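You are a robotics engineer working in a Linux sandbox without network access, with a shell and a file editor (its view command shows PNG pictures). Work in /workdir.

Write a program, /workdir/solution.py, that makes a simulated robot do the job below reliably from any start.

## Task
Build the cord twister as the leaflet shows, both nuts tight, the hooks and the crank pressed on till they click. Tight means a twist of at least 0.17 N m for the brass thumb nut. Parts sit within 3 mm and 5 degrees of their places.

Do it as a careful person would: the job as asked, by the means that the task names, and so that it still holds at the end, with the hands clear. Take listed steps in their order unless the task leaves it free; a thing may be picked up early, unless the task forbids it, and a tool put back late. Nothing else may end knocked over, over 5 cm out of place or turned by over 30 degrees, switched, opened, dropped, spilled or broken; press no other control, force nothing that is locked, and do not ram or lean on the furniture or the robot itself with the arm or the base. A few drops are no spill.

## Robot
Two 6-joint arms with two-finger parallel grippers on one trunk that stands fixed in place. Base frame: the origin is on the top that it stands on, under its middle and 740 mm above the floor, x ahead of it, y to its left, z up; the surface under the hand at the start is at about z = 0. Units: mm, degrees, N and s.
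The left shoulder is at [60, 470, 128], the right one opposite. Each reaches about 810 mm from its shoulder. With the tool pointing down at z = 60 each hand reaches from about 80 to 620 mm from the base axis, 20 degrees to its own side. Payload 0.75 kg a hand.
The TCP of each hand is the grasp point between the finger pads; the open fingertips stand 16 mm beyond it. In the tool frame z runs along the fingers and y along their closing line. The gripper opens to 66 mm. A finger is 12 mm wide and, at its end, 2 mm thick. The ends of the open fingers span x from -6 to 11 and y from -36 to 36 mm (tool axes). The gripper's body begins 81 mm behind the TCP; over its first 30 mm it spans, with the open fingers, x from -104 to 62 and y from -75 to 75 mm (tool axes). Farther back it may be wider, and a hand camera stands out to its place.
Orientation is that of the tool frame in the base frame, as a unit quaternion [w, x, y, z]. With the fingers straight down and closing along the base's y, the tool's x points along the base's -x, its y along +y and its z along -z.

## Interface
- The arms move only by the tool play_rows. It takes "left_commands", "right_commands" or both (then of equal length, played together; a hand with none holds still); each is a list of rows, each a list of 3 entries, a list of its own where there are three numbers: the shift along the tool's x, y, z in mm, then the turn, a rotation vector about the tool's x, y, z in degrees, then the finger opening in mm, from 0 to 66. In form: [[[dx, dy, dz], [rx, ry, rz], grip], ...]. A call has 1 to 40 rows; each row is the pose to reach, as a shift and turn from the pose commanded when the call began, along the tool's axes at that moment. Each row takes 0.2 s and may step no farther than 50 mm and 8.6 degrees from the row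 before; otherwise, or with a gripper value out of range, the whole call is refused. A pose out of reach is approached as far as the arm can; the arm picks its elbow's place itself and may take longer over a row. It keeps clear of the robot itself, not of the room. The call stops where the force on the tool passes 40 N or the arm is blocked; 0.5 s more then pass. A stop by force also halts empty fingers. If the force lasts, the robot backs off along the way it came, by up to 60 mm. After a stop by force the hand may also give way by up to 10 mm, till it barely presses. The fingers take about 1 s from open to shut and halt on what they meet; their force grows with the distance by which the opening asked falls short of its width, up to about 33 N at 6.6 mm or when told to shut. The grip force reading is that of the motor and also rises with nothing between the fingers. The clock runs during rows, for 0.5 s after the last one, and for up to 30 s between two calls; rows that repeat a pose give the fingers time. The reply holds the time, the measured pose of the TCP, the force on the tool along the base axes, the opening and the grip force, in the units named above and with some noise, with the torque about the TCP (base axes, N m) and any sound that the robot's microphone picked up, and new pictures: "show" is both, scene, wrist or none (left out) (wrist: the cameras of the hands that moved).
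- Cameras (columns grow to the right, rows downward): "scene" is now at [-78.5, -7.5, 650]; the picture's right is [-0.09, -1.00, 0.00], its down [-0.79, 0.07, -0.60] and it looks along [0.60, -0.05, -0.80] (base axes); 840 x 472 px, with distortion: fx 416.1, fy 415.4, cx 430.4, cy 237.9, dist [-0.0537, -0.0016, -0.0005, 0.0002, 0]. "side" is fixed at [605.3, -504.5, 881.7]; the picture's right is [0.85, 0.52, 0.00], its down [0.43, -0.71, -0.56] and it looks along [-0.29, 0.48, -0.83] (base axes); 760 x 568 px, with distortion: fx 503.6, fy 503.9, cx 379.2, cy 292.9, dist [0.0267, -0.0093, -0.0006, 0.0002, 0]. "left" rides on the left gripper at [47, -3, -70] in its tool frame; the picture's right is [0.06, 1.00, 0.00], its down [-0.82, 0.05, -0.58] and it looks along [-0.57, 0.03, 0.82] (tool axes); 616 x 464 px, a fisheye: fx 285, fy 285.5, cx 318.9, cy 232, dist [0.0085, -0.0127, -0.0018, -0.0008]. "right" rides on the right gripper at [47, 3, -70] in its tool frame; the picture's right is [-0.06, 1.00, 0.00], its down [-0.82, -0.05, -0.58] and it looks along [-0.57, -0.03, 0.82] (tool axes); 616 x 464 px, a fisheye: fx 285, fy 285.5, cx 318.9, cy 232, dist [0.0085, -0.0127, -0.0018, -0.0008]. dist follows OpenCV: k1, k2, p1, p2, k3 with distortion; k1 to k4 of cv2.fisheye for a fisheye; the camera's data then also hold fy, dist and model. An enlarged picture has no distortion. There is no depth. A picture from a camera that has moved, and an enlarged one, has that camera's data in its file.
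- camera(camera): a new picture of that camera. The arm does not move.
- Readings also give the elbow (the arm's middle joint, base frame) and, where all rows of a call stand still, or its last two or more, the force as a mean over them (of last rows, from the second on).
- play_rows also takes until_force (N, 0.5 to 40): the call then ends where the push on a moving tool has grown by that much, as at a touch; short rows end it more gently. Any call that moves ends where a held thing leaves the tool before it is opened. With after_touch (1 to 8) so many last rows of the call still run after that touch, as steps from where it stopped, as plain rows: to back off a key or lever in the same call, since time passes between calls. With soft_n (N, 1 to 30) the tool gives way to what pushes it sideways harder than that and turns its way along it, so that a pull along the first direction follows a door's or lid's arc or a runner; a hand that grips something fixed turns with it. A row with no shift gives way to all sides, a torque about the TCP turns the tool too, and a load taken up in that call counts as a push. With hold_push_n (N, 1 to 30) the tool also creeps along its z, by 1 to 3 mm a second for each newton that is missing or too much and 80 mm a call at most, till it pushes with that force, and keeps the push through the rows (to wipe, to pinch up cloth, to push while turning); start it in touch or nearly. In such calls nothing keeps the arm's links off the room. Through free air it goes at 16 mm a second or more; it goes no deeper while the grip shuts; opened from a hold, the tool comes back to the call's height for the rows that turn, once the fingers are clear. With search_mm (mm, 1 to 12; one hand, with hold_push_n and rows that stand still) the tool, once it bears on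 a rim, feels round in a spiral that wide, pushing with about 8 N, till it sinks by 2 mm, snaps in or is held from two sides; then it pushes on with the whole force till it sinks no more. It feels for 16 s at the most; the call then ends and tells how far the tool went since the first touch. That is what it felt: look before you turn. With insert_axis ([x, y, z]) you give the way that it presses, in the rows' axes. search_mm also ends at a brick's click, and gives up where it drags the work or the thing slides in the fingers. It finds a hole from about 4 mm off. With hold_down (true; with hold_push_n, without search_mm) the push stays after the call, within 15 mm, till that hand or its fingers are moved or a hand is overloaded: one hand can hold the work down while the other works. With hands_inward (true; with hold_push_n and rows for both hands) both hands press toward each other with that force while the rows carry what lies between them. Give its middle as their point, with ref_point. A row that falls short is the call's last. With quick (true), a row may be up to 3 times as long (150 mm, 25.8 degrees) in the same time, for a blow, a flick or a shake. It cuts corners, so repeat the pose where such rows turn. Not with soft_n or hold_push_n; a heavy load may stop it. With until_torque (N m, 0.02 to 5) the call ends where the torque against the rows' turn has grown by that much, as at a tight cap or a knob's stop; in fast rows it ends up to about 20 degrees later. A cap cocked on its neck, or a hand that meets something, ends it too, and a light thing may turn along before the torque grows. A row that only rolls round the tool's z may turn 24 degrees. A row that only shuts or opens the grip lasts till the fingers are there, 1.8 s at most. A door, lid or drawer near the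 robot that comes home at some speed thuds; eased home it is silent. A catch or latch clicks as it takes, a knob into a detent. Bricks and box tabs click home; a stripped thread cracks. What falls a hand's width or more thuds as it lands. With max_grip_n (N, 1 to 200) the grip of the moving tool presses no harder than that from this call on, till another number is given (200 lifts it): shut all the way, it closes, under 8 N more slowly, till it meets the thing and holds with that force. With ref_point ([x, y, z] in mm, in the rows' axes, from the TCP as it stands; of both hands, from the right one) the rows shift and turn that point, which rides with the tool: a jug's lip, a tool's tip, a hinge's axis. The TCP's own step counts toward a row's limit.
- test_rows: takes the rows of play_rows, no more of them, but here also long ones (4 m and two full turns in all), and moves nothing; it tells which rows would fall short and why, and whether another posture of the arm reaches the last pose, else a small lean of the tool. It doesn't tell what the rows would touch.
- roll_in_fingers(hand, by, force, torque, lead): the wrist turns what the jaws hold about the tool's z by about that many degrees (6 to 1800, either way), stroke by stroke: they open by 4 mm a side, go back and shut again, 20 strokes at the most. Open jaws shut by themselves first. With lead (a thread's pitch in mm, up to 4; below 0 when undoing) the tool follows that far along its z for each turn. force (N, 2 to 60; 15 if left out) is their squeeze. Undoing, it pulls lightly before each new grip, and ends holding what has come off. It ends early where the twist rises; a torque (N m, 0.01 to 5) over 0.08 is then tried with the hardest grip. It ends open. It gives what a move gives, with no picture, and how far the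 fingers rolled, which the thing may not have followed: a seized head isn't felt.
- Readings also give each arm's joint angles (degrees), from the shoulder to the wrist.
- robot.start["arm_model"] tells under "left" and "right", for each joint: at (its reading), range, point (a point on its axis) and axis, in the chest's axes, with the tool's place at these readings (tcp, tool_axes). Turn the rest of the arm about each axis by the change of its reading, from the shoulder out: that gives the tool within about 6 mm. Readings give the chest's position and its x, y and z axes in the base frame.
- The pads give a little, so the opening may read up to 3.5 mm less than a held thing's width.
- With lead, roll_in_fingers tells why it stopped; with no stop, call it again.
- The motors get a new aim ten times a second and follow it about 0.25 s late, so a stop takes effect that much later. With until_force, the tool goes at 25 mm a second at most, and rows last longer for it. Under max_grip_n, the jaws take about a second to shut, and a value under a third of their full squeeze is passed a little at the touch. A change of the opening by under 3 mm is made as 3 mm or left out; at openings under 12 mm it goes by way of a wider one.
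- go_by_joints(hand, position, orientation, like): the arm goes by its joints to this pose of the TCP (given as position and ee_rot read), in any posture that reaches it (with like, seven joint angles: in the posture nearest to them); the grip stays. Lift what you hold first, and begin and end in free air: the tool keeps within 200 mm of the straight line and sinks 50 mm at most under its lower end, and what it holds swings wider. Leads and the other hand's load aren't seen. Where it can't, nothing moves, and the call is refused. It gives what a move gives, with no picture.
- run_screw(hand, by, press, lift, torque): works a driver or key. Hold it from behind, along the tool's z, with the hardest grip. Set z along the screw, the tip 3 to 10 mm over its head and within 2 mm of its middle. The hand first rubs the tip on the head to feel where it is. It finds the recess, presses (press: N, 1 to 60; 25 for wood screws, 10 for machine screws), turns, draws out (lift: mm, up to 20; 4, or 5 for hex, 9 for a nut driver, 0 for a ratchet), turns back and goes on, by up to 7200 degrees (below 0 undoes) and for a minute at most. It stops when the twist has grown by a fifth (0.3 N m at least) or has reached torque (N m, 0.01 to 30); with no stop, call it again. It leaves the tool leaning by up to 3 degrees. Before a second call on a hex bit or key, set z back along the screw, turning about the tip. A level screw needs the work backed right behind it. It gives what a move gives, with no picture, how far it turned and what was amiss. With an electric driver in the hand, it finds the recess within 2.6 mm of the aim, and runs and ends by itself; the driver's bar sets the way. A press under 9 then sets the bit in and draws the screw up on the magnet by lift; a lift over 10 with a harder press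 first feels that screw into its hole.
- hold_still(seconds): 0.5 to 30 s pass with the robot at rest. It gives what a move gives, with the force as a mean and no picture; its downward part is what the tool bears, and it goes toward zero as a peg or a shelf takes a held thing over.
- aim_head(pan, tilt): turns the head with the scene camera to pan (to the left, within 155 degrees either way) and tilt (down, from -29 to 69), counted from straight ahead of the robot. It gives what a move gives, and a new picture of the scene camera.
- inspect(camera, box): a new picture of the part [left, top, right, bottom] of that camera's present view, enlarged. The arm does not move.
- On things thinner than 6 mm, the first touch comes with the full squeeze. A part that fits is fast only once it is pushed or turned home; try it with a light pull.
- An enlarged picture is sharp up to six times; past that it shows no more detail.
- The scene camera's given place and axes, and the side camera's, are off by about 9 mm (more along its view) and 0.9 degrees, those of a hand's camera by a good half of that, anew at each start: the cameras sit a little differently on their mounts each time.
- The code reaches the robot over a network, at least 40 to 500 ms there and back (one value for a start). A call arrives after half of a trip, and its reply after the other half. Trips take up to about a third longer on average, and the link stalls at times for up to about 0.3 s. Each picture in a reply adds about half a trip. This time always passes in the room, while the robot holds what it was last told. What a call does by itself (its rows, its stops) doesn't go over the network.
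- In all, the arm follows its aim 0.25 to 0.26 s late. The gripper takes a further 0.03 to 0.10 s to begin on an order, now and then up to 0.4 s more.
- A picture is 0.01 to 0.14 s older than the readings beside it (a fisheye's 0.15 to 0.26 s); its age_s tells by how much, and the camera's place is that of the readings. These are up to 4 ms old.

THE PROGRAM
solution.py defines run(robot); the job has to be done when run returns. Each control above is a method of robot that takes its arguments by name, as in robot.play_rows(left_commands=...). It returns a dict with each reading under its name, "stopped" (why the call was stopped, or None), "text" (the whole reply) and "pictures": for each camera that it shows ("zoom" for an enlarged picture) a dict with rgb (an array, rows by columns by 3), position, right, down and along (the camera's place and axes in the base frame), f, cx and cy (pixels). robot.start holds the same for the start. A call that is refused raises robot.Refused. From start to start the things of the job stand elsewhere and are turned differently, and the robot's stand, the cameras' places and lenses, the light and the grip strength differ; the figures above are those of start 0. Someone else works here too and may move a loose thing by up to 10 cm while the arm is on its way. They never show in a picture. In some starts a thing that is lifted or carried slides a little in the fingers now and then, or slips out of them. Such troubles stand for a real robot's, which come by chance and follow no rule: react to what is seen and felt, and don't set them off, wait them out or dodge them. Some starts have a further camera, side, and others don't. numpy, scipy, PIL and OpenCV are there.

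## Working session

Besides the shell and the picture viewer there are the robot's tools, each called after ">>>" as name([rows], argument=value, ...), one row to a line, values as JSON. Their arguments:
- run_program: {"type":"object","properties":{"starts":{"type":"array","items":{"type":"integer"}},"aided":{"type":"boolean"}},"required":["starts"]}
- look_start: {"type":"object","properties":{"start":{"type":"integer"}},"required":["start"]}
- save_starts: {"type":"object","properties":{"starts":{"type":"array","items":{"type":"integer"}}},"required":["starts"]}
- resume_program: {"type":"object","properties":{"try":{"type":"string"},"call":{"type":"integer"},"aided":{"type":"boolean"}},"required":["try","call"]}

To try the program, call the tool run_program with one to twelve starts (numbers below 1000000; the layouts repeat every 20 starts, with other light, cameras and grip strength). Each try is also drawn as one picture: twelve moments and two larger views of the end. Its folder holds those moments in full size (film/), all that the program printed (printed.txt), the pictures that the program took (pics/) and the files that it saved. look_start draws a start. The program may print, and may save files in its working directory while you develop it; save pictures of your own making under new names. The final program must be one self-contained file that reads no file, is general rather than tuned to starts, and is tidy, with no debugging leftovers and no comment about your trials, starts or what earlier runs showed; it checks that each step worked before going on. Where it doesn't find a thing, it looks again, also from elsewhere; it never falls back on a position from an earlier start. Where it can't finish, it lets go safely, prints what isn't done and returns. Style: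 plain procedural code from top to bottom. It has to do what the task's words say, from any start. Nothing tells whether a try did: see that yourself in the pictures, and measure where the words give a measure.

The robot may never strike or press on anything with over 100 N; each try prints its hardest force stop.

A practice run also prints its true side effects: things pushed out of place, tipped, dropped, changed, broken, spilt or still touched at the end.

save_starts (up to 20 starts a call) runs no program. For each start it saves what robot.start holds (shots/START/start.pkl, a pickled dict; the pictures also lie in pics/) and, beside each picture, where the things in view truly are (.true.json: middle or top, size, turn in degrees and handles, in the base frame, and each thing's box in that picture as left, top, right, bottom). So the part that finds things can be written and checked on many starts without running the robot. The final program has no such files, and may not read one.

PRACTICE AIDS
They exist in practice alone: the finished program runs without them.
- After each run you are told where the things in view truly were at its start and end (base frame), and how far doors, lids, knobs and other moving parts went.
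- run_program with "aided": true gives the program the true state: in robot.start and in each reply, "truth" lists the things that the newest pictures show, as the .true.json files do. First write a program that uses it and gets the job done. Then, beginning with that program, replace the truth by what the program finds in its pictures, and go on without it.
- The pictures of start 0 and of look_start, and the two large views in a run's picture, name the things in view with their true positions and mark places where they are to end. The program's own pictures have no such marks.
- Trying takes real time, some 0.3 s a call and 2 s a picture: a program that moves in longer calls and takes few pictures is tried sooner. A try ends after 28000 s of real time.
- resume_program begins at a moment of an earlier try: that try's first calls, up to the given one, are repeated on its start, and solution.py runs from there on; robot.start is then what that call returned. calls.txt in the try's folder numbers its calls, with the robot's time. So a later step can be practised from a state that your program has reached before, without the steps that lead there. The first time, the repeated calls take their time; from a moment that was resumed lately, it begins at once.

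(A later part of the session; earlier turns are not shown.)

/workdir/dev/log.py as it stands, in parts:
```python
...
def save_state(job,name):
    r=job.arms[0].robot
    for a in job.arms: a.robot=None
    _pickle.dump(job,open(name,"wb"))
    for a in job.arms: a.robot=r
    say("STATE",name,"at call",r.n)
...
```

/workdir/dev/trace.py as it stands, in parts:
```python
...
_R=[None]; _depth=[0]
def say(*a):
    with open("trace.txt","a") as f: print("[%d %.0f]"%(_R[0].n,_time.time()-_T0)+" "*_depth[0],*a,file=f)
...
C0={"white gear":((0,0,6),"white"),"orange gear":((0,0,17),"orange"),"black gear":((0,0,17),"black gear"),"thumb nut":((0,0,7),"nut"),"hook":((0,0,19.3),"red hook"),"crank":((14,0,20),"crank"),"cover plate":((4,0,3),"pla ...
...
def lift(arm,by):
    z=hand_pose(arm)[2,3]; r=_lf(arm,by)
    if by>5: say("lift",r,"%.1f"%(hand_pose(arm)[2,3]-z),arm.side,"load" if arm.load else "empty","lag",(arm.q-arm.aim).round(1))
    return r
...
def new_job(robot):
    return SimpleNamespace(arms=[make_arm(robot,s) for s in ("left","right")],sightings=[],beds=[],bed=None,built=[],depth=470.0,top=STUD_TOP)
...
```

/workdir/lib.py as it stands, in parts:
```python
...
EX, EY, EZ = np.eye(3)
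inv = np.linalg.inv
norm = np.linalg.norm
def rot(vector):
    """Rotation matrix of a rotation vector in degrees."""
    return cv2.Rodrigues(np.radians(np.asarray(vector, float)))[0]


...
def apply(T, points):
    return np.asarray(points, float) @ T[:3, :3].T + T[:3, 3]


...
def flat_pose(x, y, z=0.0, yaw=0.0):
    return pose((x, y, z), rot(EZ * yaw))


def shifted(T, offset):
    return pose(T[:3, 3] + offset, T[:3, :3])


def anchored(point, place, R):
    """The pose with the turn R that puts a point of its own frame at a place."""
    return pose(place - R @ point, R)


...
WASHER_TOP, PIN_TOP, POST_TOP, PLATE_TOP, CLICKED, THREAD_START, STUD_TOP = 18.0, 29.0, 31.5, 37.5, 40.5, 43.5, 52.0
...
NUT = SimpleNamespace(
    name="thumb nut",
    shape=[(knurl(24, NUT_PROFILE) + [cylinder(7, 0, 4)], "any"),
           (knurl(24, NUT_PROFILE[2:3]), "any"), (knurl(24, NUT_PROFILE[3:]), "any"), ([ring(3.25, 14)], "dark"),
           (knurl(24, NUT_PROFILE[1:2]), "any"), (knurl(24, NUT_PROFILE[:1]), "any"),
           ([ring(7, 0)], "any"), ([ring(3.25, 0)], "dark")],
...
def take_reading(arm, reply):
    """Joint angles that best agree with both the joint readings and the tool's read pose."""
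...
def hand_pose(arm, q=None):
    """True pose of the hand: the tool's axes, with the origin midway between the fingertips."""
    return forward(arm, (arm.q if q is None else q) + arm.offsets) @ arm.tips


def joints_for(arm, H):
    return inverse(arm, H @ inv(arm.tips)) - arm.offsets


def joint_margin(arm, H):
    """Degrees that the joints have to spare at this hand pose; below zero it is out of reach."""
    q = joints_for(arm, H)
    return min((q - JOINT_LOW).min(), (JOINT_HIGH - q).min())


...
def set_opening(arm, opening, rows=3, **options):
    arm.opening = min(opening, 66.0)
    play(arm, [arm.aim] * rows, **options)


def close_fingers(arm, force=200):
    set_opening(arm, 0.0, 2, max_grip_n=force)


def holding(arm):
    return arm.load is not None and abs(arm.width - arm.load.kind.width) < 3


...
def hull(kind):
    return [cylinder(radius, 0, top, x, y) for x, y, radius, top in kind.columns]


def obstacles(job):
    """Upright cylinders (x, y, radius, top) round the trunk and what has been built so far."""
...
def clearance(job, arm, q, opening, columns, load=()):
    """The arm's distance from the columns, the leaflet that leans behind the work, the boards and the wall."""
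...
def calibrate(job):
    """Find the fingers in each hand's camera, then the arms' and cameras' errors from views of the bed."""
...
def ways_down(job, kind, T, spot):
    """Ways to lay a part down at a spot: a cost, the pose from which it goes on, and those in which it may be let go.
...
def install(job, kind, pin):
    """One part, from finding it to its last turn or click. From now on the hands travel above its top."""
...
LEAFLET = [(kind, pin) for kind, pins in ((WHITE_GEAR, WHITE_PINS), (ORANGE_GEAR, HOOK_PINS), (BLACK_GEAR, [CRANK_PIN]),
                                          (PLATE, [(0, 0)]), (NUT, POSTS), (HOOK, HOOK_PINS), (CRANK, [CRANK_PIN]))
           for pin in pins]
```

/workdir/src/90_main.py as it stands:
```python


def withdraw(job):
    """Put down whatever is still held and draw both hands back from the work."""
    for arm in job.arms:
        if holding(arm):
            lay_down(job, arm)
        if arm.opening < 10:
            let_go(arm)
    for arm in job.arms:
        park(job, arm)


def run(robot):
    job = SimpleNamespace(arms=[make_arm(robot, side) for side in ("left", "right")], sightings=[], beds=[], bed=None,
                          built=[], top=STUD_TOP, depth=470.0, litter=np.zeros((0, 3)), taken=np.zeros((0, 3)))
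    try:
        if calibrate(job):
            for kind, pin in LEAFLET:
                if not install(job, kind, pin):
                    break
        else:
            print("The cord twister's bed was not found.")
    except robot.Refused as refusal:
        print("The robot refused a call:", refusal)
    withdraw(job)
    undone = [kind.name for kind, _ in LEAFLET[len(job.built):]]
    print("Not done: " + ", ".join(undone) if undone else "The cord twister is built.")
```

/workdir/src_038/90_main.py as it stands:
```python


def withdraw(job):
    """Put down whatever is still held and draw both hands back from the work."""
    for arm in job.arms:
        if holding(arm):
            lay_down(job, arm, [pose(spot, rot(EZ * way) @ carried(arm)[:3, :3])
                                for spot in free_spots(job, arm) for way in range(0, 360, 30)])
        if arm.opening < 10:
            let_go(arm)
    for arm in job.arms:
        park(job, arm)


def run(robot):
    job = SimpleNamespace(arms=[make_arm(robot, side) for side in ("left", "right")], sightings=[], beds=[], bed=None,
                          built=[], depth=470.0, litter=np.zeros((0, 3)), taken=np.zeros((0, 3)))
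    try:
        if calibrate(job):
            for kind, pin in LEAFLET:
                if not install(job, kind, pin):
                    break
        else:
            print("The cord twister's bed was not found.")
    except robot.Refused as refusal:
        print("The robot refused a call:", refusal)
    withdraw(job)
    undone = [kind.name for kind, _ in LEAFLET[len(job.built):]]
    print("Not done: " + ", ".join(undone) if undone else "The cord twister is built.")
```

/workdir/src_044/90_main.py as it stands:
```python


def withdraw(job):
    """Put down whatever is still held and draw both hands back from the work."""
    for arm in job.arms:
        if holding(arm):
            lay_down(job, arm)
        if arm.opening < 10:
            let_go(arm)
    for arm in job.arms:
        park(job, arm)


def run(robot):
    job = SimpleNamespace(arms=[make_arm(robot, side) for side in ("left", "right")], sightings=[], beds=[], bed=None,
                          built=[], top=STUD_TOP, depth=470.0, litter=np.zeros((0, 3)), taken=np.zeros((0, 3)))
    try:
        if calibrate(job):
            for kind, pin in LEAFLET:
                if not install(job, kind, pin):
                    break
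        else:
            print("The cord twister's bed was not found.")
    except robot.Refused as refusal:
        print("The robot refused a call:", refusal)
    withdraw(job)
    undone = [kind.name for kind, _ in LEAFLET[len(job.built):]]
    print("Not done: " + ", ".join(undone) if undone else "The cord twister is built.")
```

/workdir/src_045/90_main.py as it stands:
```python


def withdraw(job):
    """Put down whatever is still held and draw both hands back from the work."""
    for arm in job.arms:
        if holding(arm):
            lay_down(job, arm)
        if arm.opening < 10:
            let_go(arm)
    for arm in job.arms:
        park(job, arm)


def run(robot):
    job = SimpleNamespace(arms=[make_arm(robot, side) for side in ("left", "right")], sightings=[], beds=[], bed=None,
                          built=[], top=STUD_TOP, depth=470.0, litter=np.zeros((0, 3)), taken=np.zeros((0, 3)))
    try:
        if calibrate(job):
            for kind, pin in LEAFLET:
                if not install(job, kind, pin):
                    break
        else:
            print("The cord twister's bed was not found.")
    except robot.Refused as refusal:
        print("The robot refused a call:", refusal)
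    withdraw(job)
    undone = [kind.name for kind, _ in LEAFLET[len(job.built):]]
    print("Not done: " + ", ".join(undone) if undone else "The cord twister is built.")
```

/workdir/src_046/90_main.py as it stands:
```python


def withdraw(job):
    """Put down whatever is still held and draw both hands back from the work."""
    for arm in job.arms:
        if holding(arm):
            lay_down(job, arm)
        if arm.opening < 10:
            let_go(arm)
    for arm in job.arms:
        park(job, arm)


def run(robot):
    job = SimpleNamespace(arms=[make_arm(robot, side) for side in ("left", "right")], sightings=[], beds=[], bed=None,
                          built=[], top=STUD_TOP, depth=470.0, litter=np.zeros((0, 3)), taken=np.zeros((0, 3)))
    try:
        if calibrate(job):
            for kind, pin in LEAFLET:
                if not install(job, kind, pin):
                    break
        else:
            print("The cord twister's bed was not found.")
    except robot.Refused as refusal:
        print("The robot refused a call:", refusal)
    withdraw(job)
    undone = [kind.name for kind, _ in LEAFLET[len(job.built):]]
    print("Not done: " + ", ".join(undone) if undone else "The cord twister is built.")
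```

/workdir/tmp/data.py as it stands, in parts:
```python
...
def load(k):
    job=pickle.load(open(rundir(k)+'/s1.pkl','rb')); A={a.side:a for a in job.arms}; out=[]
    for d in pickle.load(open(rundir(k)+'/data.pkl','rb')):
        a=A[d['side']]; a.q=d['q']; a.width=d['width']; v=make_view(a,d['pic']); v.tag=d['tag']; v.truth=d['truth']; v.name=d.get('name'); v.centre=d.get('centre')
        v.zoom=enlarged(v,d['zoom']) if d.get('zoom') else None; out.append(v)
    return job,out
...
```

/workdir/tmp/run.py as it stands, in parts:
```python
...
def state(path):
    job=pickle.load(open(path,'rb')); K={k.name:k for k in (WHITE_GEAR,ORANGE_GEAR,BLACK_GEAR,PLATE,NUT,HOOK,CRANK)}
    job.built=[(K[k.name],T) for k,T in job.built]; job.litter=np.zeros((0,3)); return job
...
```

>>> run_program(starts=[3199], aided=true)

```text
start 3199: the program ran to its end; ended at 142 s after 72 calls; force stops 0; side effects: none; picture: runs/049_start3199/film.png
truly, at the start (base frame, mm): cord twister bed middle [317.0, 0.0, 26.0], turned 165.0 degrees; plain white gear middle [300.0, 405.0, 12.0], turned -58.0 degrees; plain white gear middle [317.0, 296.0, 12.0], turned 130.0 degrees; orange hook gear middle [467.0, 458.0, 23.0], turned -143.0 degrees; orange hook gear middle [471.0, 332.0, 23.0], turned -141.0 degrees; orange hook gear middle [381.0, 210.0, 20.0], turned -67.0 degrees; large black gear middle [377.0, 459.0, 23.0], turned 170.0 degrees; cover plate middle [367.0, -341.0, 17.0], turned 1.0 degrees; brass thumb nut middle [429.0, -133.0, 7.0], turned -36.0 degrees; brass thumb nut middle [515.0, -247.0, 9.0], turned 77.0 degrees; red hook middle [355.0, -262.0, 14.0], turned -62.0 degrees; red hook middle [476.0, -96.0, 8.0], turned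 85.0 degrees; red hook middle [365.0, -139.0, 10.0], turned 177.0 degrees; black crank middle [260.0, -216.0, 14.0], turned 29.0 degrees; parts board middle [366.0, -271.0, 10.0], turned -89.0 degrees; leaflet middle [631.0, 70.0, 133.0], turned -89.0 degrees
truly, at the end (base frame, mm): cord twister bed middle [317.0, 0.0, 26.0], turned 165.0 degrees; plain white gear middle [300.0, 405.0, 12.0], turned -58.0 degrees; plain white gear middle [317.0, 296.0, 12.0], turned 130.0 degrees; orange hook gear middle [467.0, 458.0, 23.0], turned -143.0 degrees; orange hook gear middle [471.0, 332.0, 23.0], turned -141.0 degrees; orange hook gear middle [381.0, 210.0, 20.0], turned -67.0 degrees; large black gear middle [377.0, 459.0, 23.0], turned 170.0 degrees; cover plate middle [367.0, -341.0, 17.0], turned 1.0 degrees; brass thumb nut middle [429.0, -133.0, 7.0], turned -36.0 degrees; brass thumb nut middle [515.0, -247.0, 9.0], turned 77.0 degrees; red hook middle [355.0, -262.0, 14.0], turned -62.0 degrees; red hook middle [476.0, -96.0, 8.0], turned 85.0 degrees; red hook middle [365.0, -139.0, 10.0], turned 177.0 degrees; black crank middle [260.0, -216.0, 14.0], turned 29.0 degrees; parts board middle [366.0, -271.0, 10.0], turned -89.0 degrees; leaflet middle [631.0, 70.0, 133.0], turned -89.0 degrees
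True
```

```bash
cd /workdir && cat > tmp/e2.py <<'E'
from run import *
import base64,zlib
job=state('runs/049_start3199/s0.pkl'); job.sightings=[]; job.beds=[]
for a in job.arms: a.reply=None
blob=base64.b64encode(zlib.compress(pickle.dumps(job))).decode(); print(len(blob))
open('dev/t20.py','w').write('''import base64,zlib
def main(robot):
    job=_pickle.loads(zlib.decompress(base64.b64decode("%s")))
    for a in job.arms:
        a.robot=robot; take_reading(a,robot.start); a.aim=a.q.copy(); a.opening=a.width; a.parked=a.side=="right"
    job.built=[(k,flat_pose(*p,PLATE_TOP if k is NUT else k.seat)) for k,p in LEAFLET[:8]]
    job.bed=flat_pose(315,-4,0,162); job.depth=530
    for kind,pin in LEAFLET[8:10]: print(install(job,kind,pin))
    withdraw(job)
'''%blob)
E
./py tmp/e2.py; ./build.sh src/90_main.py dev/log.py dev/trace.py dev/t20.py; python3 -c "import solution"
```

```text
3764
```

>>> resume_program(try="047_start3199", call=608, aided=true)

```text
start 3199: the program ran to its end; ended at 1960 s after 328 calls; force stops 0; side effects: none; picture: runs/050_start3199/film.png
truly, at the start (base frame, mm): cord twister bed middle [317.0, 0.0, 26.0], turned 165.0 degrees; plain white gear middle [300.0, 405.0, 12.0], turned -58.0 degrees; plain white gear middle [317.0, 296.0, 12.0], turned 130.0 degrees; orange hook gear middle [467.0, 458.0, 23.0], turned -143.0 degrees; orange hook gear middle [471.0, 332.0, 23.0], turned -141.0 degrees; orange hook gear middle [381.0, 210.0, 20.0], turned -67.0 degrees; large black gear middle [377.0, 459.0, 23.0], turned 170.0 degrees; cover plate middle [367.0, -341.0, 17.0], turned 1.0 degrees; brass thumb nut middle [429.0, -133.0, 7.0], turned -36.0 degrees; brass thumb nut middle [515.0,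 -247.0, 9.0], turned 77.0 degrees; red hook middle [355.0, -262.0, 14.0], turned -62.0 degrees; red hook middle [476.0, -96.0, 8.0], turned 85.0 degrees; red hook middle [365.0, -139.0, 10.0], turned 177.0 degrees; black crank middle [260.0, -216.0, 14.0], turned 29.0 degrees; parts board middle [366.0, -271.0, 10.0], turned -89.0 degrees; leaflet middle [631.0, 70.0, 133.0], turned -89.0 degrees
truly, at the end (base frame, mm): cord twister bed middle [315.0, 0.0, 26.0], turned 161.0 degrees; plain white gear middle [300.0, 5.0, 24.0], turned -94.0 degrees; plain white gear middle [358.0, -15.0, 24.0], turned 86.0 degrees; orange hook gear middle [381.0, 5.0, 35.0], turned 101.0 degrees; orange hook gear middle [329.0, -5.0, 35.0], turned -22.0 degrees; orange hook gear middle [364.0, -45.0, 35.0], turned -18.0 degrees; large black gear middle [265.0, 17.0, 35.0], turned 101.0 degrees; cover plate middle [313.0, 1.0, 34.0], turned 161.0 degrees; brass thumb nut middle [208.0, 37.0, 44.0], turned -163.0 degrees; brass thumb nut middle [415.0, -35.0, 44.0], turned 34.0 degrees; red hook middle [353.0, -262.0, 14.0], turned -62.0 degrees; red hook middle [476.0, -96.0, 8.0], turned 85.0 degrees; red hook middle [364.0, -45.0, 60.0], turned -72.0 degrees; black crank middle [257.0, -216.0, 14.0], turned 29.0 degrees; parts board middle [360.0, 346.0, 7.0], turned -93.0 degrees; parts board middle [363.0, -272.0, 10.0], turned -89.0 degrees
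True
True
```

```bash
cd /workdir && ls runs | tail -2; grep -vE "lag|  roll |lift True|centre_on" runs/050_start3199/trace.txt | cut -c1-190 | head -70
```

```text
049_start3199
050_start3199
[19 924]   fit_part thumb nut s0.67 n270 [324.7 -42.2  31. ] t179 h71 | err [ 5.7 -3.1  1. ] true t180 y-164.0
[22 938]   bed s0.98 n267 [-6.7  0.   0.1  0.2  0.3  0.1]
[23 944]   fit_part thumb nut s0.67 n268 [324.5 -41.9  30.9] t179 h39 | err [ 5.6 -2.8  0.9] true t180 y-164.0
[23 944]  find thumb nut [324.5 -41.9  30.9] t179 h39
[26 951]   free_spots [[200, -110], [174, -336], [348, -324], [292, -288]]
[30 965]   free_spots [[254, 172], [314, 170], [282, 294], [174, 334], [198, 194], [340, 278]]
[30 974]  plan_way HOLD22.7 53.1 right yaw249 pitch10 q[ 58.  30.  86.   4.  56. -12.] RELAY to [ 199.8 -110.1   17.3] t179 h39
[43 994]   reach_round s0.63 n268 moved [ 0.1  0.1 -0.4] grip-in-hand [ 0.5 -0.4 -1.5] F[ 4.5  6.3 -3.5]
[45 1000]  pick True w22.7
[48 1005]  lower True off -0.9
[49 1007]  press 4 [ 198.5 -112.8   14.9] t178 h-75 F[-0.2 -0.2  9. ] 
[55 1015]  fit_part thumb nut s0.60 n215 [ 198.  -113.6   13.3] t177 h102 | err [ 4.9 -1.3 -1.7] true t177 y-163.0
[58 1022]   free_spots [[174, -332], [330, -326], [282, -288], [422, -204], [358, -206]]
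[62 1080]   free_spots [[254, 172], [282, 292], [316, 170], [174, 336], [196, 188], [340, 276]]
[62 1126]  plan_way HOLD22.7 50.6 left yaw72 pitch45 q[68. 38. 87. 58. 34. 86.] RELAY to [316. 170.  16.] t98 h-120
[74 1149]    lower False off 3.2
[74 1149]   reach_round s0.71 n233 moved [ 1.2 -0.3  1.4] grip-in-hand [ 3.4 -1.1 -0.9] F[ 1.4 -6.2 -0.2]
[76 1151]  pick True w22.7
[80 1159]  lower True off -2.9
[81 1161]  press 4 [309.9 168.6  14.1] t97 h-121 F[ 1.6 -1.3  7.1] 
[87 1169]  fit_part thumb nut s0.85 n58 [307.3 171.7  11.5] t89 h-121 | err [ 7.7 -2.4 -0.4] true t90 y-31.0
[87 1169]  plan_way 11.5 right yaw239 pitch45 q[ 72.  48.  66. -22.  24.  30.]
[98 1181]   reach_round s0.87 n236 moved [-0.1 -0.5  1.4] grip-in-hand [ 0.  -0.1 -4.2] F[ 1.6  4.8 -1.2]
[100 1183]  pick True w22.4
[105 1192]   load s0.95 n226 [ 0.2  0.2 -4.5] turn [-21.1   0.1  20.9] [213.5  29.8  79.8] t0 h-63 | err [ 6.5 -2.2  0.8] true t1 y-152.0
[105 1192]   bed s0.92 n60 [-1.   0.5  0.1  0.  -0.   0. ]
[111 1205]   load s0.89 n210 [ 0.2  0.2 -4.5] turn [-0.  -0.1  0.3] [215.1  29.8  65. ] t1 h-63 | err [ 7.1 -2.4  1. ] true t1 y-152.0
[111 1205]   bed s0.95 n60 [-0.1 -0.2  0.2 -0.  -0.   0.1]
[114 1209]   lower True off 1.2
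[115 1215]   press 5 [213.4  28.3  43.4] t1 h-63 F[-0.6 -6.3  8.6] 
[115 1215]  put_on True
[122 1226]  fit_part thumb nut s0.91 n245 [212.9  28.4  43.5] t0 h-62 | err [ 5.9 -1.6  0.5] true t0 y-152.0
[122 1226] bring ==== thumb nut [114.4  -0.2  43.5] t0 h136
[122 1226]  from_the_top left lean 0 [71. 27. 84. -1. 71.  4.]
[122 1226]  stroke_span (-155, 155)
[135 1243]  reach_round s0.86 n286 moved [-0.3  0.4  0.3] grip-in-hand [-2.9 -0.2 -6.6] F[-1.8  1.7 -2.7]
[173 1397]   !! MOVED cord twister bed [ 0.  2. -2.]
[197 1488]      >> play_rows stopped in row 16 (left hand): the torque grew by the amount asked; the commanded pose is now the measured one
[205 1512]  wrench True [0.11, 0.21, 0.23, 0.37] w 22.4 ([208.0, 37.0, 44.0], -162.0, 0)
[219 1533]  wrench True [0.25, 0.29] w 22.7 ([208.0, 37.0, 44.0], -163.0, 0)
[225 1540]  bed s0.97 n223 [ 1.6 -4.2 -0.3  0.1 -0.1 -1.6]
[226 1544]  fit_part thumb nut s0.86 n234 [213.8  35.8  37.4] t0 h-73 | err [ 5.8 -1.2  0.4] true t0 y-163.0
[226 1544] tighten ==== True ([208.0, 37.0, 44.0], -163.0, 0)
[234 1557]   fit_part hook s0.84 n121 [ 361.1 -158.4   18.1] t116 h66 | err [ 5.1 -4.6  0.5] true t107 y173.0
[234 1557]  find hook [ 361.1 -158.4   18.1] t116 h66
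[237 1562]   free_spots [[204, -108], [176, -338], [332, -326], [282, -288], [420, -202]]
[237 1563]  plan_way 26.9 right yaw246 pitch-20 q[ 49.  40.  72.  -4.  89. -15.] RELAY to [ 199.1 -118.9   11. ] t90 h66
[247 1574]   reach_round s0.80 n145 moved [ 0.3  0.1 -0.2] grip-in-hand [-0.1  0.2 -3.3] F[-6.3 -6.7 -1.7]
[249 1576]  pick True w14.7
[252 1581]  lower True off -3.8
[253 1583]  press 4 [ 199.7 -123.7    9.2] t93 h66 F[0.6 2.7 6.5] 
[259 1589]  fit_part hook s0.85 n123 [ 200.2 -123.1    7.2] t91 h66 | err [ 5.  -1.5 -1.3] true t90 y157.0
[259 1589]  plan_way 17.1 left yaw66 pitch45 q[66. 40. 83. 56. 41. 89.]
[272 1604]   reach_round s0.81 n143 moved [ 1.1 -0.1  1.3] grip-in-hand [-0.4 -0.1 -2.6] F[-1.2  1.5 -1. ]
[274 1606]  pick True w15.0
[279 1614]   load s0.85 n98 [-0.3  0.4 -2.8] turn [-2.7  0.4  1.5] [368.1 -48.4  89.1] t1 h-157 | err [ 6.3 -2.2  0.4] true t1 y-71.0
[286 1626]   load s0.79 n93 [-0.3  0.4 -2.8] turn [-3.1 -0.2  3.6] [370.1 -47.7  61.8] t2 h-162 | err [ 5.6 -2.4  1.1] true t2 y-71.0
[290 1632]   lower True off -2.2
[291 1640]   press 5 [370.7 -47.8  43.2] t1 h-162 F[ 0.9  1.8 10.1] 
[291 1640]  put_on True
[298 1652]  fit_part hook s0.89 n135 [370.1 -47.8  43.1] t1 h-165 | err [ 6.  -2.6  1.4] true t0 y-70.0
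[298 1652] bring ==== hook [-60.8  26.   43.1] t1 h35
[298 1652]  from_the_top right lean 0 [ 54.  38.  62.   1.  82. -51.]
[314 1670]  reach_round s0.88 n144 moved [-0.4 -1.1 -0.7] grip-in-hand [-0.8 -1.7 10.1] F[ 1.5  1.4 -1.5]
[316 1679]  press 10 [370.3 -47.2  63.4] F[ 4.2  4.8 12.2] 
[317 1686]  press 16 [371.  -46.1  63.7] F[ 1.5  1.9 18.1] 
[318 1693]  press 22 [371.5 -45.6  63.8] F[-1.1 -1.  25.1] 
[319 1698]      >> play_rows heard: snap
[319 1698]  press 27 [371.6 -45.6  63. ] F[-2.3 -5.  28.4] 
[326 1710]  fit_part hook s0.91 n133 [369.7 -48.   41.4] t0 h-154 | err [ 5.6 -3.   0.7] true t0 y-72.0
```

```bash
cd /workdir
cat > dev/t21.py <<'E'
_rng=[None]; _drop=[False]
_mo=move_over
def move_over(job,arm,H):
    if _drop[0] and holding(arm):
        kind=arm.load.kind; r=_rng[0]; cols=obstacles(job)
        for _ in range(60):
            local=np.array([r.uniform(-105,110),r.choice([-1,1])*(r.uniform(17,30) if kind is NUT else r.uniform(26,42) if kind.seat==CLICKED else r.uniform(0,35)),0])
            R=(hand_pose(arm) if r.random()<.7 else H)[:3,:3]; R=rot(EZ*r.uniform(-60,60))@R
            D=anchored(apply(arm.load.held,kind.middle),apply(job.bed,local),R)
            low=min(D[2,3],apply(D@arm.load.held,np.vstack(hull(kind)))[:,2].min())
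            D=shifted(D,EZ*(58-low))
            if joint_margin(arm,D)>5 and clearance(job,arm,joints_for(arm,D),arm.width+14,cols,[apply(arm.load.held,p) for p in hull(kind)])>5: break
        else: return _mo(job,arm,H)
        _drop[0]=False
        _mo(job,arm,D); set_opening(arm,arm.width+14); lift(arm,40); close_fingers(arm)
        arm.robot.camera(camera="scene"); p=hand_pose(arm)[:3,3]
        ts=sorted((t for t in _R[0].truth if C0[kind.name][1] in t["name"]),key=lambda t:norm(t["centre"][:2]-p[:2]))
        say("#### DROP",kind.name,"bed-local",local,[(apply(inv(job.bed),t["centre"]).round().tolist(),t["tilt"]) for t in ts[:2]])
        return False
    return _mo(job,arm,H)
def main(robot):
    job=new_job(robot); job.litter=job.taken=np.zeros((0,3))
    _rng[0]=np.random.default_rng(int(abs(robot.start["left_position"][0]*10)))
    calibrate(job); save_state(job,"s0.pkl")
    for n,(kind,pin) in enumerate(LEAFLET):
        _drop[0]=n in (1,3,5,7,8,9,10,11,12)
        if not install(job,kind,pin):
            print("FAIL",kind.name); break
        save_state(job,"s%d.pkl"%(n+1))
    withdraw(job); print(len(job.built))
E
./build.sh src/90_main.py dev/log.py dev/trace.py dev/t21.py; python3 -c "import solution"
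```

```text
(no output)
```

>>> run_program(starts=[40,43,45,48,50,53,55,57], aided=true)

```text
start 40: the program ran to its end; ended at 1304 s after 549 calls; force stops 2, the hardest at 40 N; side effects: none; picture: runs/051_start40/film.png
truly, at the start (base frame, mm): cord twister bed middle [339.0, -14.0, 26.0], turned -25.0 degrees; plain white gear middle [384.0, 183.0, 12.0], turned -176.0 degrees; plain white gear middle [309.0, 225.0, 12.0], turned 8.0 degrees; orange hook gear middle [427.0, 367.0, 23.0], turned -110.0 degrees; orange hook gear middle [442.0, 144.0, 20.0], turned -16.0 degrees; orange hook gear middle [413.0, 285.0, 23.0], turned -134.0 degrees; large black gear middle [304.0, 360.0, 23.0], turned 26.0 degrees; cover plate middle [333.0, -371.0, 17.0], turned -5.0 degrees; brass thumb nut middle [410.0, -314.0, 13.0], turned 80.0 degrees; brass thumb nut middle [330.0, -268.0, 13.0], turned -156.0 degrees; red hook middle [306.0, -214.0, 14.0], turned -167.0 degrees; red hook middle [415.0, -196.0, 14.0], turned 34.0 degrees; red hook middle [381.0, -264.0, 14.0], turned 108.0 degrees; black crank middle [229.0, -248.0, 14.0], turned 91.0 degrees; parts board middle [361.0, 279.0, 7.0], turned -91.0 degrees; parts board middle [339.0, -302.0, 10.0], turned -95.0 degrees
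truly, at the end (base frame, mm): cord twister bed middle [339.0, -14.0, 26.0], turned -25.0 degrees; plain white gear middle [353.0, -21.0, 24.0], turned -100.0 degrees; plain white gear middle [298.0, 5.0, 24.0], turned 20.0 degrees; orange hook gear middle [427.0, 367.0, 23.0], turned -110.0 degrees; orange hook gear middle [296.0, 36.0, 35.0], turned 30.0 degrees; orange hook gear middle [273.0, -12.0, 35.0], turned 5.0 degrees; large black gear middle [304.0, 360.0, 23.0], turned 26.0 degrees; cover plate middle [333.0, -371.0, 17.0], turned -5.0 degrees; brass thumb nut middle [410.0, -314.0, 13.0], turned 80.0 degrees; brass thumb nut middle [330.0, -268.0, 13.0], turned -156.0 degrees; red hook middle [306.0, -214.0, 14.0], turned -167.0 degrees; red hook middle [415.0, -196.0, 14.0], turned 34.0 degrees; red hook middle [381.0, -264.0, 14.0], turned 108.0 degrees; black crank middle [229.0, -248.0, 14.0], turned 91.0 degrees; yellow t-shirt middle [362.0, 591.0, 32.0], its own corners (two of the hem, then the upper outer ends) [[441.0, 596.0, 1.0], [369.0, 587.0, 1.0], [312.0, 689.0, 1.0], [417.0, 514.0, 1.0]], the middle of its top edge [278.0, 614.0, 5.0], 20% lying open; parts board middle [339.0, -302.0, 10.0], turned -95.0 degrees
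FAIL orange gear
3

start 43: the program ran to its end; ended at 3017 s after 1403 calls; force stops 0; side effects: none; picture: runs/051_start43/film.png
truly, at the start (base frame, mm): cord twister bed middle [280.0, 11.0, 26.0], turned -30.0 degrees; plain white gear middle [470.0, 403.0, 6.0], turned -123.0 degrees; plain white gear middle [427.0, 244.0, 12.0], turned -164.0 degrees; orange hook gear middle [347.0, 274.0, 23.0], turned 45.0 degrees; orange hook gear middle [378.0, 178.0, 23.0], turned -148.0 degrees; orange hook gear middle [256.0, 212.0, 23.0], turned -139.0 degrees; large black gear middle [371.0, 367.0, 23.0], turned 70.0 degrees; cover plate middle [315.0, -385.0, 17.0], turned 0.0 degrees; brass thumb nut middle [369.0, -187.0, 10.0], turned -7.0 degrees; brass thumb nut middle [303.0, -284.0, 13.0], turned 130.0 degrees; red hook middle [413.0, -294.0, 14.0], turned -26.0 degrees; red hook middle [271.0, -206.0, 14.0], turned -157.0 degrees; red hook middle [432.0, -203.0, 14.0], turned 105.0 degrees; black crank middle [107.0, -190.0, 8.0], turned -90.0 degrees; parts board middle [316.0, 267.0, 7.0], turned -90.0 degrees; leaflet middle [578.0, -55.0, 133.0], turned -89.0 degrees
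truly, at the end (base frame, mm): cord twister bed middle [278.0, 12.0, 26.0], turned -34.0 degrees; plain white gear middle [291.0, 3.0, 24.0], turned 106.0 degrees; orange hook gear middle [214.0, 24.0, 35.0], turned -125.0 degrees; orange hook gear middle [243.0, 67.0, 35.0], turned -162.0 degrees; orange hook gear middle [266.0, 20.0, 35.0], turned -129.0 degrees; large black gear middle [323.0, -18.0, 35.0], turned -55.0 degrees; cover plate middle [282.0, 10.0, 34.0], turned -34.0 degrees; brass thumb nut middle [373.0, -51.0, 44.0], turned -32.0 degrees; brass thumb nut middle [190.0, 71.0, 44.0], turned -103.0 degrees; red hook middle [243.0, 67.0, 60.0], turned -25.0 degrees; red hook middle [266.0, 20.0, 60.0], turned -36.0 degrees; red hook middle [214.0, 24.0, 60.0], turned 145.0 degrees; black crank middle [322.0, -32.0, 60.0], turned -93.0 degrees; yellow t-shirt middle [312.0, 591.0, 32.0], its own corners (two of the hem, then the upper outer ends) [[391.0, 595.0, 1.0], [319.0, 587.0, 1.0], [263.0, 689.0, 1.0], [367.0, 514.0, 1.0]], the middle of its top edge [228.0, 614.0, 5.0], 20% lying open; parts board middle [314.0, -315.0, 10.0], turned -90.0 degrees; parts board middle [320.0, 264.0, 7.0], turned -90.0 degrees
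13

start 45: the program ran to its end; ended at 2730 s after 1358 calls; force stops 0; side effects: none; picture: runs/051_start45/film.png
truly, at the start (base frame, mm): cord twister bed middle [328.0, -32.0, 26.0], turned 42.0 degrees; plain white gear middle [428.0, 287.0, 12.0], turned -32.0 degrees; plain white gear middle [354.0, 148.0, 10.0], turned -59.0 degrees; orange hook gear middle [467.0, 405.0, 21.0], turned -124.0 degrees; orange hook gear middle [420.0, 192.0, 23.0], turned 116.0 degrees; orange hook gear middle [311.0, 272.0, 23.0], turned -89.0 degrees; large black gear middle [380.0, 387.0, 23.0], turned -75.0 degrees; cover plate middle [344.0, -399.0, 17.0], turned -5.0 degrees; brass thumb nut middle [519.0, -311.0, 7.0], turned -156.0 degrees; brass thumb nut middle [342.0, -291.0, 13.0], turned 170.0 degrees; red hook middle [386.0, -301.0, 14.0], turned 114.0 degrees; red hook middle [310.0, -218.0, 14.0], turned 6.0 degrees; red hook middle [435.0, -317.0, 14.0], turned 101.0 degrees; black crank middle [242.0, -305.0, 14.0], turned -3.0 degrees; parts board middle [365.0, 275.0, 7.0], turned -90.0 degrees; parts board middle [351.0, -330.0, 10.0], turned -95.0 degrees
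truly, at the end (base frame, mm): cord twister bed middle [327.0, -32.0, 26.0], turned 45.0 degrees; plain white gear middle [295.0, -64.0, 24.0], turned -127.0 degrees; plain white gear middle [338.0, -21.0, 24.0], turned -91.0 degrees; orange hook gear middle [302.0, -93.0, 35.0], turned 116.0 degrees; orange hook gear middle [266.0, -56.0, 35.0], turned 140.0 degrees; orange hook gear middle [317.0, -42.0, 35.0], turned -164.0 degrees; large black gear middle [365.0, 5.0, 35.0], turned -93.0 degrees; cover plate middle [330.0, -28.0, 34.0], turned 44.0 degrees; brass thumb nut middle [251.0, -107.0, 44.0], turned 99.0 degrees; brass thumb nut middle [408.0, 48.0, 44.0], turned -130.0 degrees; red hook middle [302.0, -94.0, 60.0], turned -122.0 degrees; red hook middle [317.0, -42.0, 60.0], turned -165.0 degrees; red hook middle [266.0, -56.0, 60.0], turned 0.0 degrees; black crank middle [358.0, -7.0, 60.0], turned -121.0 degrees; yellow t-shirt middle [362.0, 591.0, 32.0], its own corners (two of the hem, then the upper outer ends) [[441.0, 596.0, 1.0], [369.0, 587.0, 1.0], [312.0, 689.0, 1.0], [417.0, 514.0, 1.0]], the middle of its top edge [278.0, 614.0, 5.0], 20% lying open; parts board middle [351.0, -330.0, 10.0], turned -95.0 degrees
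13

start 48: the program ran to its end; ended at 2566 s after 1193 calls; force stops 0; side effects: none; picture: runs/051_start48/film.png
truly, at the start (base frame, mm): cord twister bed middle [264.0, -11.0, 26.0], turned -17.0 degrees; plain white gear middle [418.0, 402.0, 10.0], turned 0.0 degrees; plain white gear middle [382.0, 172.0, 12.0], turned 17.0 degrees; orange hook gear middle [400.0, 350.0, 23.0], turned -90.0 degrees; orange hook gear middle [271.0, 284.0, 23.0], turned 19.0 degrees; orange hook gear middle [378.0, 282.0, 23.0], turned -30.0 degrees; large black gear middle [283.0, 349.0, 23.0], turned 18.0 degrees; cover plate middle [315.0, -385.0, 17.0], turned 0.0 degrees; brass thumb nut middle [430.0, -248.0, 13.0], turned -23.0 degrees; brass thumb nut middle [274.0, -201.0, 13.0], turned 30.0 degrees; red hook middle [300.0, -314.0, 14.0], turned -166.0 degrees; red hook middle [332.0, -194.0, 14.0], turned -31.0 degrees; red hook middle [312.0, -276.0, 14.0], turned 74.0 degrees; black crank middle [54.0, -189.0, 8.0], turned -162.0 degrees; parts board middle [315.0, 275.0, 7.0], turned -90.0 degrees; leaflet middle [580.0, -13.0, 133.0], turned -90.0 degrees
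truly, at the end (base frame, mm): cord twister bed middle [263.0, -10.0, 26.0], turned -20.0 degrees; plain white gear middle [221.0, 5.0, 24.0], turned -3.0 degrees; plain white gear middle [278.0, -16.0, 24.0], turned 175.0 degrees; orange hook gear middle [215.0, 35.0, 35.0], turned -110.0 degrees; orange hook gear middle [250.0, -6.0, 35.0], turned 10.0 degrees; orange hook gear middle [198.0, -15.0, 35.0], turned 37.0 degrees; large black gear middle [314.0, -29.0, 35.0], turned -20.0 degrees; cover plate middle [267.0, -12.0, 34.0], turned -20.0 degrees; brass thumb nut middle [163.0, 25.0, 44.0], turned -28.0 degrees; brass thumb nut middle [370.0, -49.0, 44.0], turned -46.0 degrees; red hook middle [215.0, 35.0, 60.0], turned -114.0 degrees; red hook middle [248.0, -35.0, 24.0], turned -77.0 degrees; red hook middle [311.0, -277.0, 14.0], turned 74.0 degrees; black crank middle [54.0, -189.0, 8.0], turned -162.0 degrees; yellow t-shirt middle [312.0, 591.0, 32.0], its own corners (two of the hem, then the upper outer ends) [[391.0, 595.0, 1.0], [319.0, 587.0, 1.0], [263.0, 689.0, 1.0], [367.0, 514.0, 1.0]], the middle of its top edge [228.0, 614.0, 5.0], 20% lying open; parts board middle [315.0, -315.0, 10.0], turned -90.0 degrees
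FAIL hook
10

start 50: the program ran to its end; ended at 3927 s after 1802 calls; force stops 0; side effects: none; picture: runs/051_start50/film.png
truly, at the start (base frame, mm): cord twister bed middle [280.0, -13.0, 26.0], turned -36.0 degrees; plain white gear middle [392.0, 403.0, 10.0], turned -167.0 degrees; plain white gear middle [342.0, 227.0, 12.0], turned -179.0 degrees; orange hook gear middle [409.0, 330.0, 23.0], turned 25.0 degrees; orange hook gear middle [287.0, 220.0, 23.0], turned 27.0 degrees; orange hook gear middle [418.0, 213.0, 23.0], turned 12.0 degrees; large black gear middle [267.0, 339.0, 23.0], turned 87.0 degrees; cover plate middle [315.0, -385.0, 17.0], turned 0.0 degrees; brass thumb nut middle [431.0, -182.0, 7.0], turned -156.0 degrees; brass thumb nut middle [263.0, -241.0, 13.0], turned -155.0 degrees; red hook middle [270.0, -280.0, 14.0], turned 139.0 degrees; red hook middle [443.0, -251.0, 14.0], turned 37.0 degrees; red hook middle [375.0, -244.0, 14.0], turned 78.0 degrees; black crank middle [231.0, -297.0, 14.0], turned 157.0 degrees; parts board middle [315.0, 275.0, 7.0], turned -90.0 degrees; leaflet middle [570.0, -20.0, 133.0], turned -90.0 degrees
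truly, at the end (base frame, mm): cord twister bed middle [279.0, -13.0, 26.0], turned -39.0 degrees; plain white gear middle [292.0, -23.0, 24.0], turned 94.0 degrees; plain white gear middle [245.0, 15.0, 24.0], turned -173.0 degrees; orange hook gear middle [216.0, 5.0, 35.0], turned -158.0 degrees; orange hook gear middle [268.0, -4.0, 35.0], turned 21.0 degrees; orange hook gear middle [249.0, 46.0, 35.0], turned -7.0 degrees; large black gear middle [321.0, -47.0, 35.0], turned 122.0 degrees; cover plate middle [282.0, -14.0, 34.0], turned -39.0 degrees; brass thumb nut middle [367.0, -85.0, 44.0], turned -20.0 degrees; brass thumb nut middle [197.0, 54.0, 44.0], turned -95.0 degrees; red hook middle [268.0, -4.0, 60.0], turned 143.0 degrees; red hook middle [249.0, 46.0, 60.0], turned -146.0 degrees; red hook middle [216.0, 5.0, 60.0], turned 139.0 degrees; black crank middle [322.0, -61.0, 60.0], turned -85.0 degrees; yellow t-shirt middle [312.0, 591.0, 32.0], its own corners (two of the hem, then the upper outer ends) [[391.0, 595.0, 1.0], [319.0, 587.0, 1.0], [262.0, 689.0, 1.0], [367.0, 514.0, 1.0]], the middle of its top edge [228.0, 614.0, 5.0], 20% lying open; parts board middle [318.0, -314.0, 10.0], turned -90.0 degrees
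13

start 53: the program ran to its end; ended at 3749 s after 1745 calls; force stops 1, the hardest at 40 N; side effects: none; picture: runs/051_start53/film.png
truly, at the start (base frame, mm): cord twister bed middle [319.0, 39.0, 26.0], turned 76.0 degrees; plain white gear middle [438.0, 268.0, 12.0], turned -19.0 degrees; plain white gear middle [304.0, 230.0, 12.0], turned -66.0 degrees; orange hook gear middle [389.0, 362.0, 23.0], turned -13.0 degrees; orange hook gear middle [436.0, 433.0, 23.0], turned -134.0 degrees; orange hook gear middle [371.0, 458.0, 20.0], turned 170.0 degrees; large black gear middle [330.0, 391.0, 23.0], turned -94.0 degrees; cover plate middle [346.0, -348.0, 17.0], turned -3.0 degrees; brass thumb nut middle [478.0, -235.0, 13.0], turned 179.0 degrees; brass thumb nut middle [359.0, -235.0, 13.0], turned 99.0 degrees; red hook middle [403.0, -255.0, 14.0], turned 52.0 degrees; red hook middle [367.0, -190.0, 14.0], turned -131.0 degrees; red hook middle [453.0, -295.0, 14.0], turned -90.0 degrees; black crank middle [215.0, -242.0, 16.0], turned 30.0 degrees; parts board middle [365.0, 325.0, 7.0], turned -90.0 degrees; leaflet middle [627.0, 60.0, 133.0], turned -92.0 degrees
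truly, at the end (base frame, mm): cord twister bed middle [312.0, 41.0, 26.0], turned 76.0 degrees; plain white gear middle [316.0, 56.0, 24.0], turned -57.0 degrees; plain white gear middle [301.0, -3.0, 24.0], turned -27.0 degrees; orange hook gear middle [309.0, 27.0, 35.0], turned -75.0 degrees; orange hook gear middle [323.0, -24.0, 35.0], turned -74.0 degrees; orange hook gear middle [272.0, -11.0, 35.0], turned -106.0 degrees; large black gear middle [326.0, 93.0, 35.0], turned -104.0 degrees; cover plate middle [314.0, 45.0, 34.0], turned 76.0 degrees; brass thumb nut middle [340.0, 151.0, 44.0], turned -164.0 degrees; brass thumb nut middle [286.0, -62.0, 44.0], turned -8.0 degrees; red hook middle [272.0, -11.0, 60.0], turned 111.0 degrees; red hook middle [323.0, -24.0, 60.0], turned -156.0 degrees; red hook middle [309.0, 27.0, 60.0], turned -176.0 degrees; black crank middle [337.0, 101.0, 60.0], turned 34.0 degrees; parts board middle [365.0, 325.0, 7.0], turned -90.0 degrees; yellow t-shirt middle [362.0, 641.0, 32.0], its own corners (two of the hem, then the upper outer ends) [[441.0, 646.0, 1.0], [369.0, 637.0, 1.0], [312.0, 739.0, 1.0], [417.0, 564.0, 1.0]], the middle of its top edge [278.0, 664.0, 5.0], 20% lying open
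13

start 55: the program ran to its end; ended at 1972 s after 889 calls; force stops 0; side effects: none; picture: runs/051_start55/film.png
truly, at the start (base frame, mm): cord twister bed middle [348.0, 8.0, 26.0], turned 154.0 degrees; plain white gear middle [454.0, 266.0, 12.0], turned -107.0 degrees; plain white gear middle [343.0, 198.0, 12.0], turned 95.0 degrees; orange hook gear middle [456.0, 448.0, 21.0], turned 171.0 degrees; orange hook gear middle [426.0, 185.0, 21.0], turned 84.0 degrees; orange hook gear middle [428.0, 364.0, 23.0], turned -70.0 degrees; large black gear middle [332.0, 411.0, 23.0], turned 67.0 degrees; cover plate middle [322.0, -342.0, 17.0], turned -13.0 degrees; brass thumb nut middle [518.0, -286.0, 7.0], turned -140.0 degrees; brass thumb nut middle [317.0, -218.0, 13.0], turned -93.0 degrees; red hook middle [323.0, -260.0, 14.0], turned 82.0 degrees; red hook middle [318.0, -145.0, 8.0], turned -21.0 degrees; red hook middle [395.0, -174.0, 14.0], turned 44.0 degrees; black crank middle [262.0, -219.0, 14.0], turned 110.0 degrees; parts board middle [355.0, 313.0, 7.0], turned -88.0 degrees; leaflet middle [620.0, 29.0, 133.0], turned -91.0 degrees
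truly, at the end (base frame, mm): cord twister bed middle [346.0, 3.0, 26.0], turned 152.0 degrees; plain white gear middle [386.0, -18.0, 24.0], turned 137.0 degrees; plain white gear middle [332.0, 11.0, 24.0], turned 77.0 degrees; orange hook gear middle [411.0, -1.0, 35.0], turned -178.0 degrees; orange hook gear middle [386.0, -48.0, 35.0], turned 121.0 degrees; orange hook gear middle [358.0, -3.0, 35.0], turned -89.0 degrees; large black gear middle [298.0, 29.0, 35.0], turned 152.0 degrees; cover plate middle [341.0, 6.0, 34.0], turned 152.0 degrees; brass thumb nut middle [335.0, 41.0, 28.0], turned 152.0 degrees; brass thumb nut middle [439.0, -46.0, 44.0], turned -112.0 degrees; red hook middle [323.0, -260.0, 14.0], turned 82.0 degrees; red hook middle [318.0, -145.0, 8.0], turned -21.0 degrees; red hook middle [395.0, -174.0, 14.0], turned 44.0 degrees; black crank middle [262.0, -219.0, 14.0], turned 110.0 degrees; parts board middle [355.0, 313.0, 7.0], turned -88.0 degrees; yellow t-shirt middle [362.0, 641.0, 32.0], its own corners (two of the hem, then the upper outer ends) [[441.0, 645.0, 1.0], [369.0, 637.0, 1.0], [313.0, 739.0, 1.0], [417.0, 564.0, 1.0]], the middle of its top edge [278.0, 664.0, 5.0], 20% lying open
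FAIL thumb nut
8

start 57: the program ran to its end; ended at 4497 s after 2003 calls; force stops 0; side effects: none; picture: runs/051_start57/film.png
truly, at the start (base frame, mm): cord twister bed middle [278.0, -39.0, 26.0], turned 17.0 degrees; plain white gear middle [414.0, 146.0, 10.0], turned -156.0 degrees; plain white gear middle [310.0, 147.0, 10.0], turned 5.0 degrees; orange hook gear middle [349.0, 330.0, 23.0], turned 132.0 degrees; orange hook gear middle [400.0, 200.0, 23.0], turned -90.0 degrees; orange hook gear middle [267.0, 297.0, 23.0], turned 11.0 degrees; large black gear middle [277.0, 389.0, 23.0], turned 52.0 degrees; cover plate middle [312.0, -422.0, 17.0], turned -2.0 degrees; brass thumb nut middle [299.0, -310.0, 13.0], turned -83.0 degrees; brass thumb nut middle [377.0, -316.0, 13.0], turned -91.0 degrees; red hook middle [461.0, -276.0, 11.0], turned -125.0 degrees; red hook middle [261.0, -342.0, 14.0], turned -9.0 degrees; red hook middle [299.0, -354.0, 14.0], turned -114.0 degrees; black crank middle [159.0, -289.0, 13.0], turned 43.0 degrees; parts board middle [315.0, 275.0, 7.0], turned -90.0 degrees; leaflet middle [570.0, -20.0, 133.0], turned -90.0 degrees
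truly, at the end (base frame, mm): cord twister bed middle [277.0, -51.0, 26.0], turned 13.0 degrees; plain white gear middle [293.0, -47.0, 24.0], turned -121.0 degrees; plain white gear middle [233.0, -61.0, 24.0], turned -87.0 degrees; orange hook gear middle [225.0, -90.0, 35.0], turned 100.0 degrees; orange hook gear middle [212.0, -39.0, 35.0], turned -115.0 degrees; orange hook gear middle [263.0, -54.0, 35.0], turned -111.0 degrees; large black gear middle [329.0, -38.0, 35.0], turned 93.0 degrees; cover plate middle [280.0, -49.0, 34.0], turned 13.0 degrees; brass thumb nut middle [174.0, -75.0, 44.0], turned 47.0 degrees; brass thumb nut middle [388.0, -24.0, 44.0], turned -67.0 degrees; red hook middle [225.0, -90.0, 60.0], turned 91.0 degrees; red hook middle [263.0, -54.0, 60.0], turned -115.0 degrees; red hook middle [213.0, -39.0, 60.0], turned 24.0 degrees; black crank middle [341.0, -67.0, 35.0], turned -130.0 degrees; yellow t-shirt middle [312.0, 590.0, 31.0], its own corners (two of the hem, then the upper outer ends) [[391.0, 595.0, 1.0], [319.0, 587.0, 1.0], [263.0, 689.0, 1.0], [367.0, 514.0, 1.0]], the middle of its top edge [228.0, 614.0, 5.0], 20% lying open; parts board middle [314.0, -352.0, 10.0], turned -92.0 degrees
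FAIL crank
12
```

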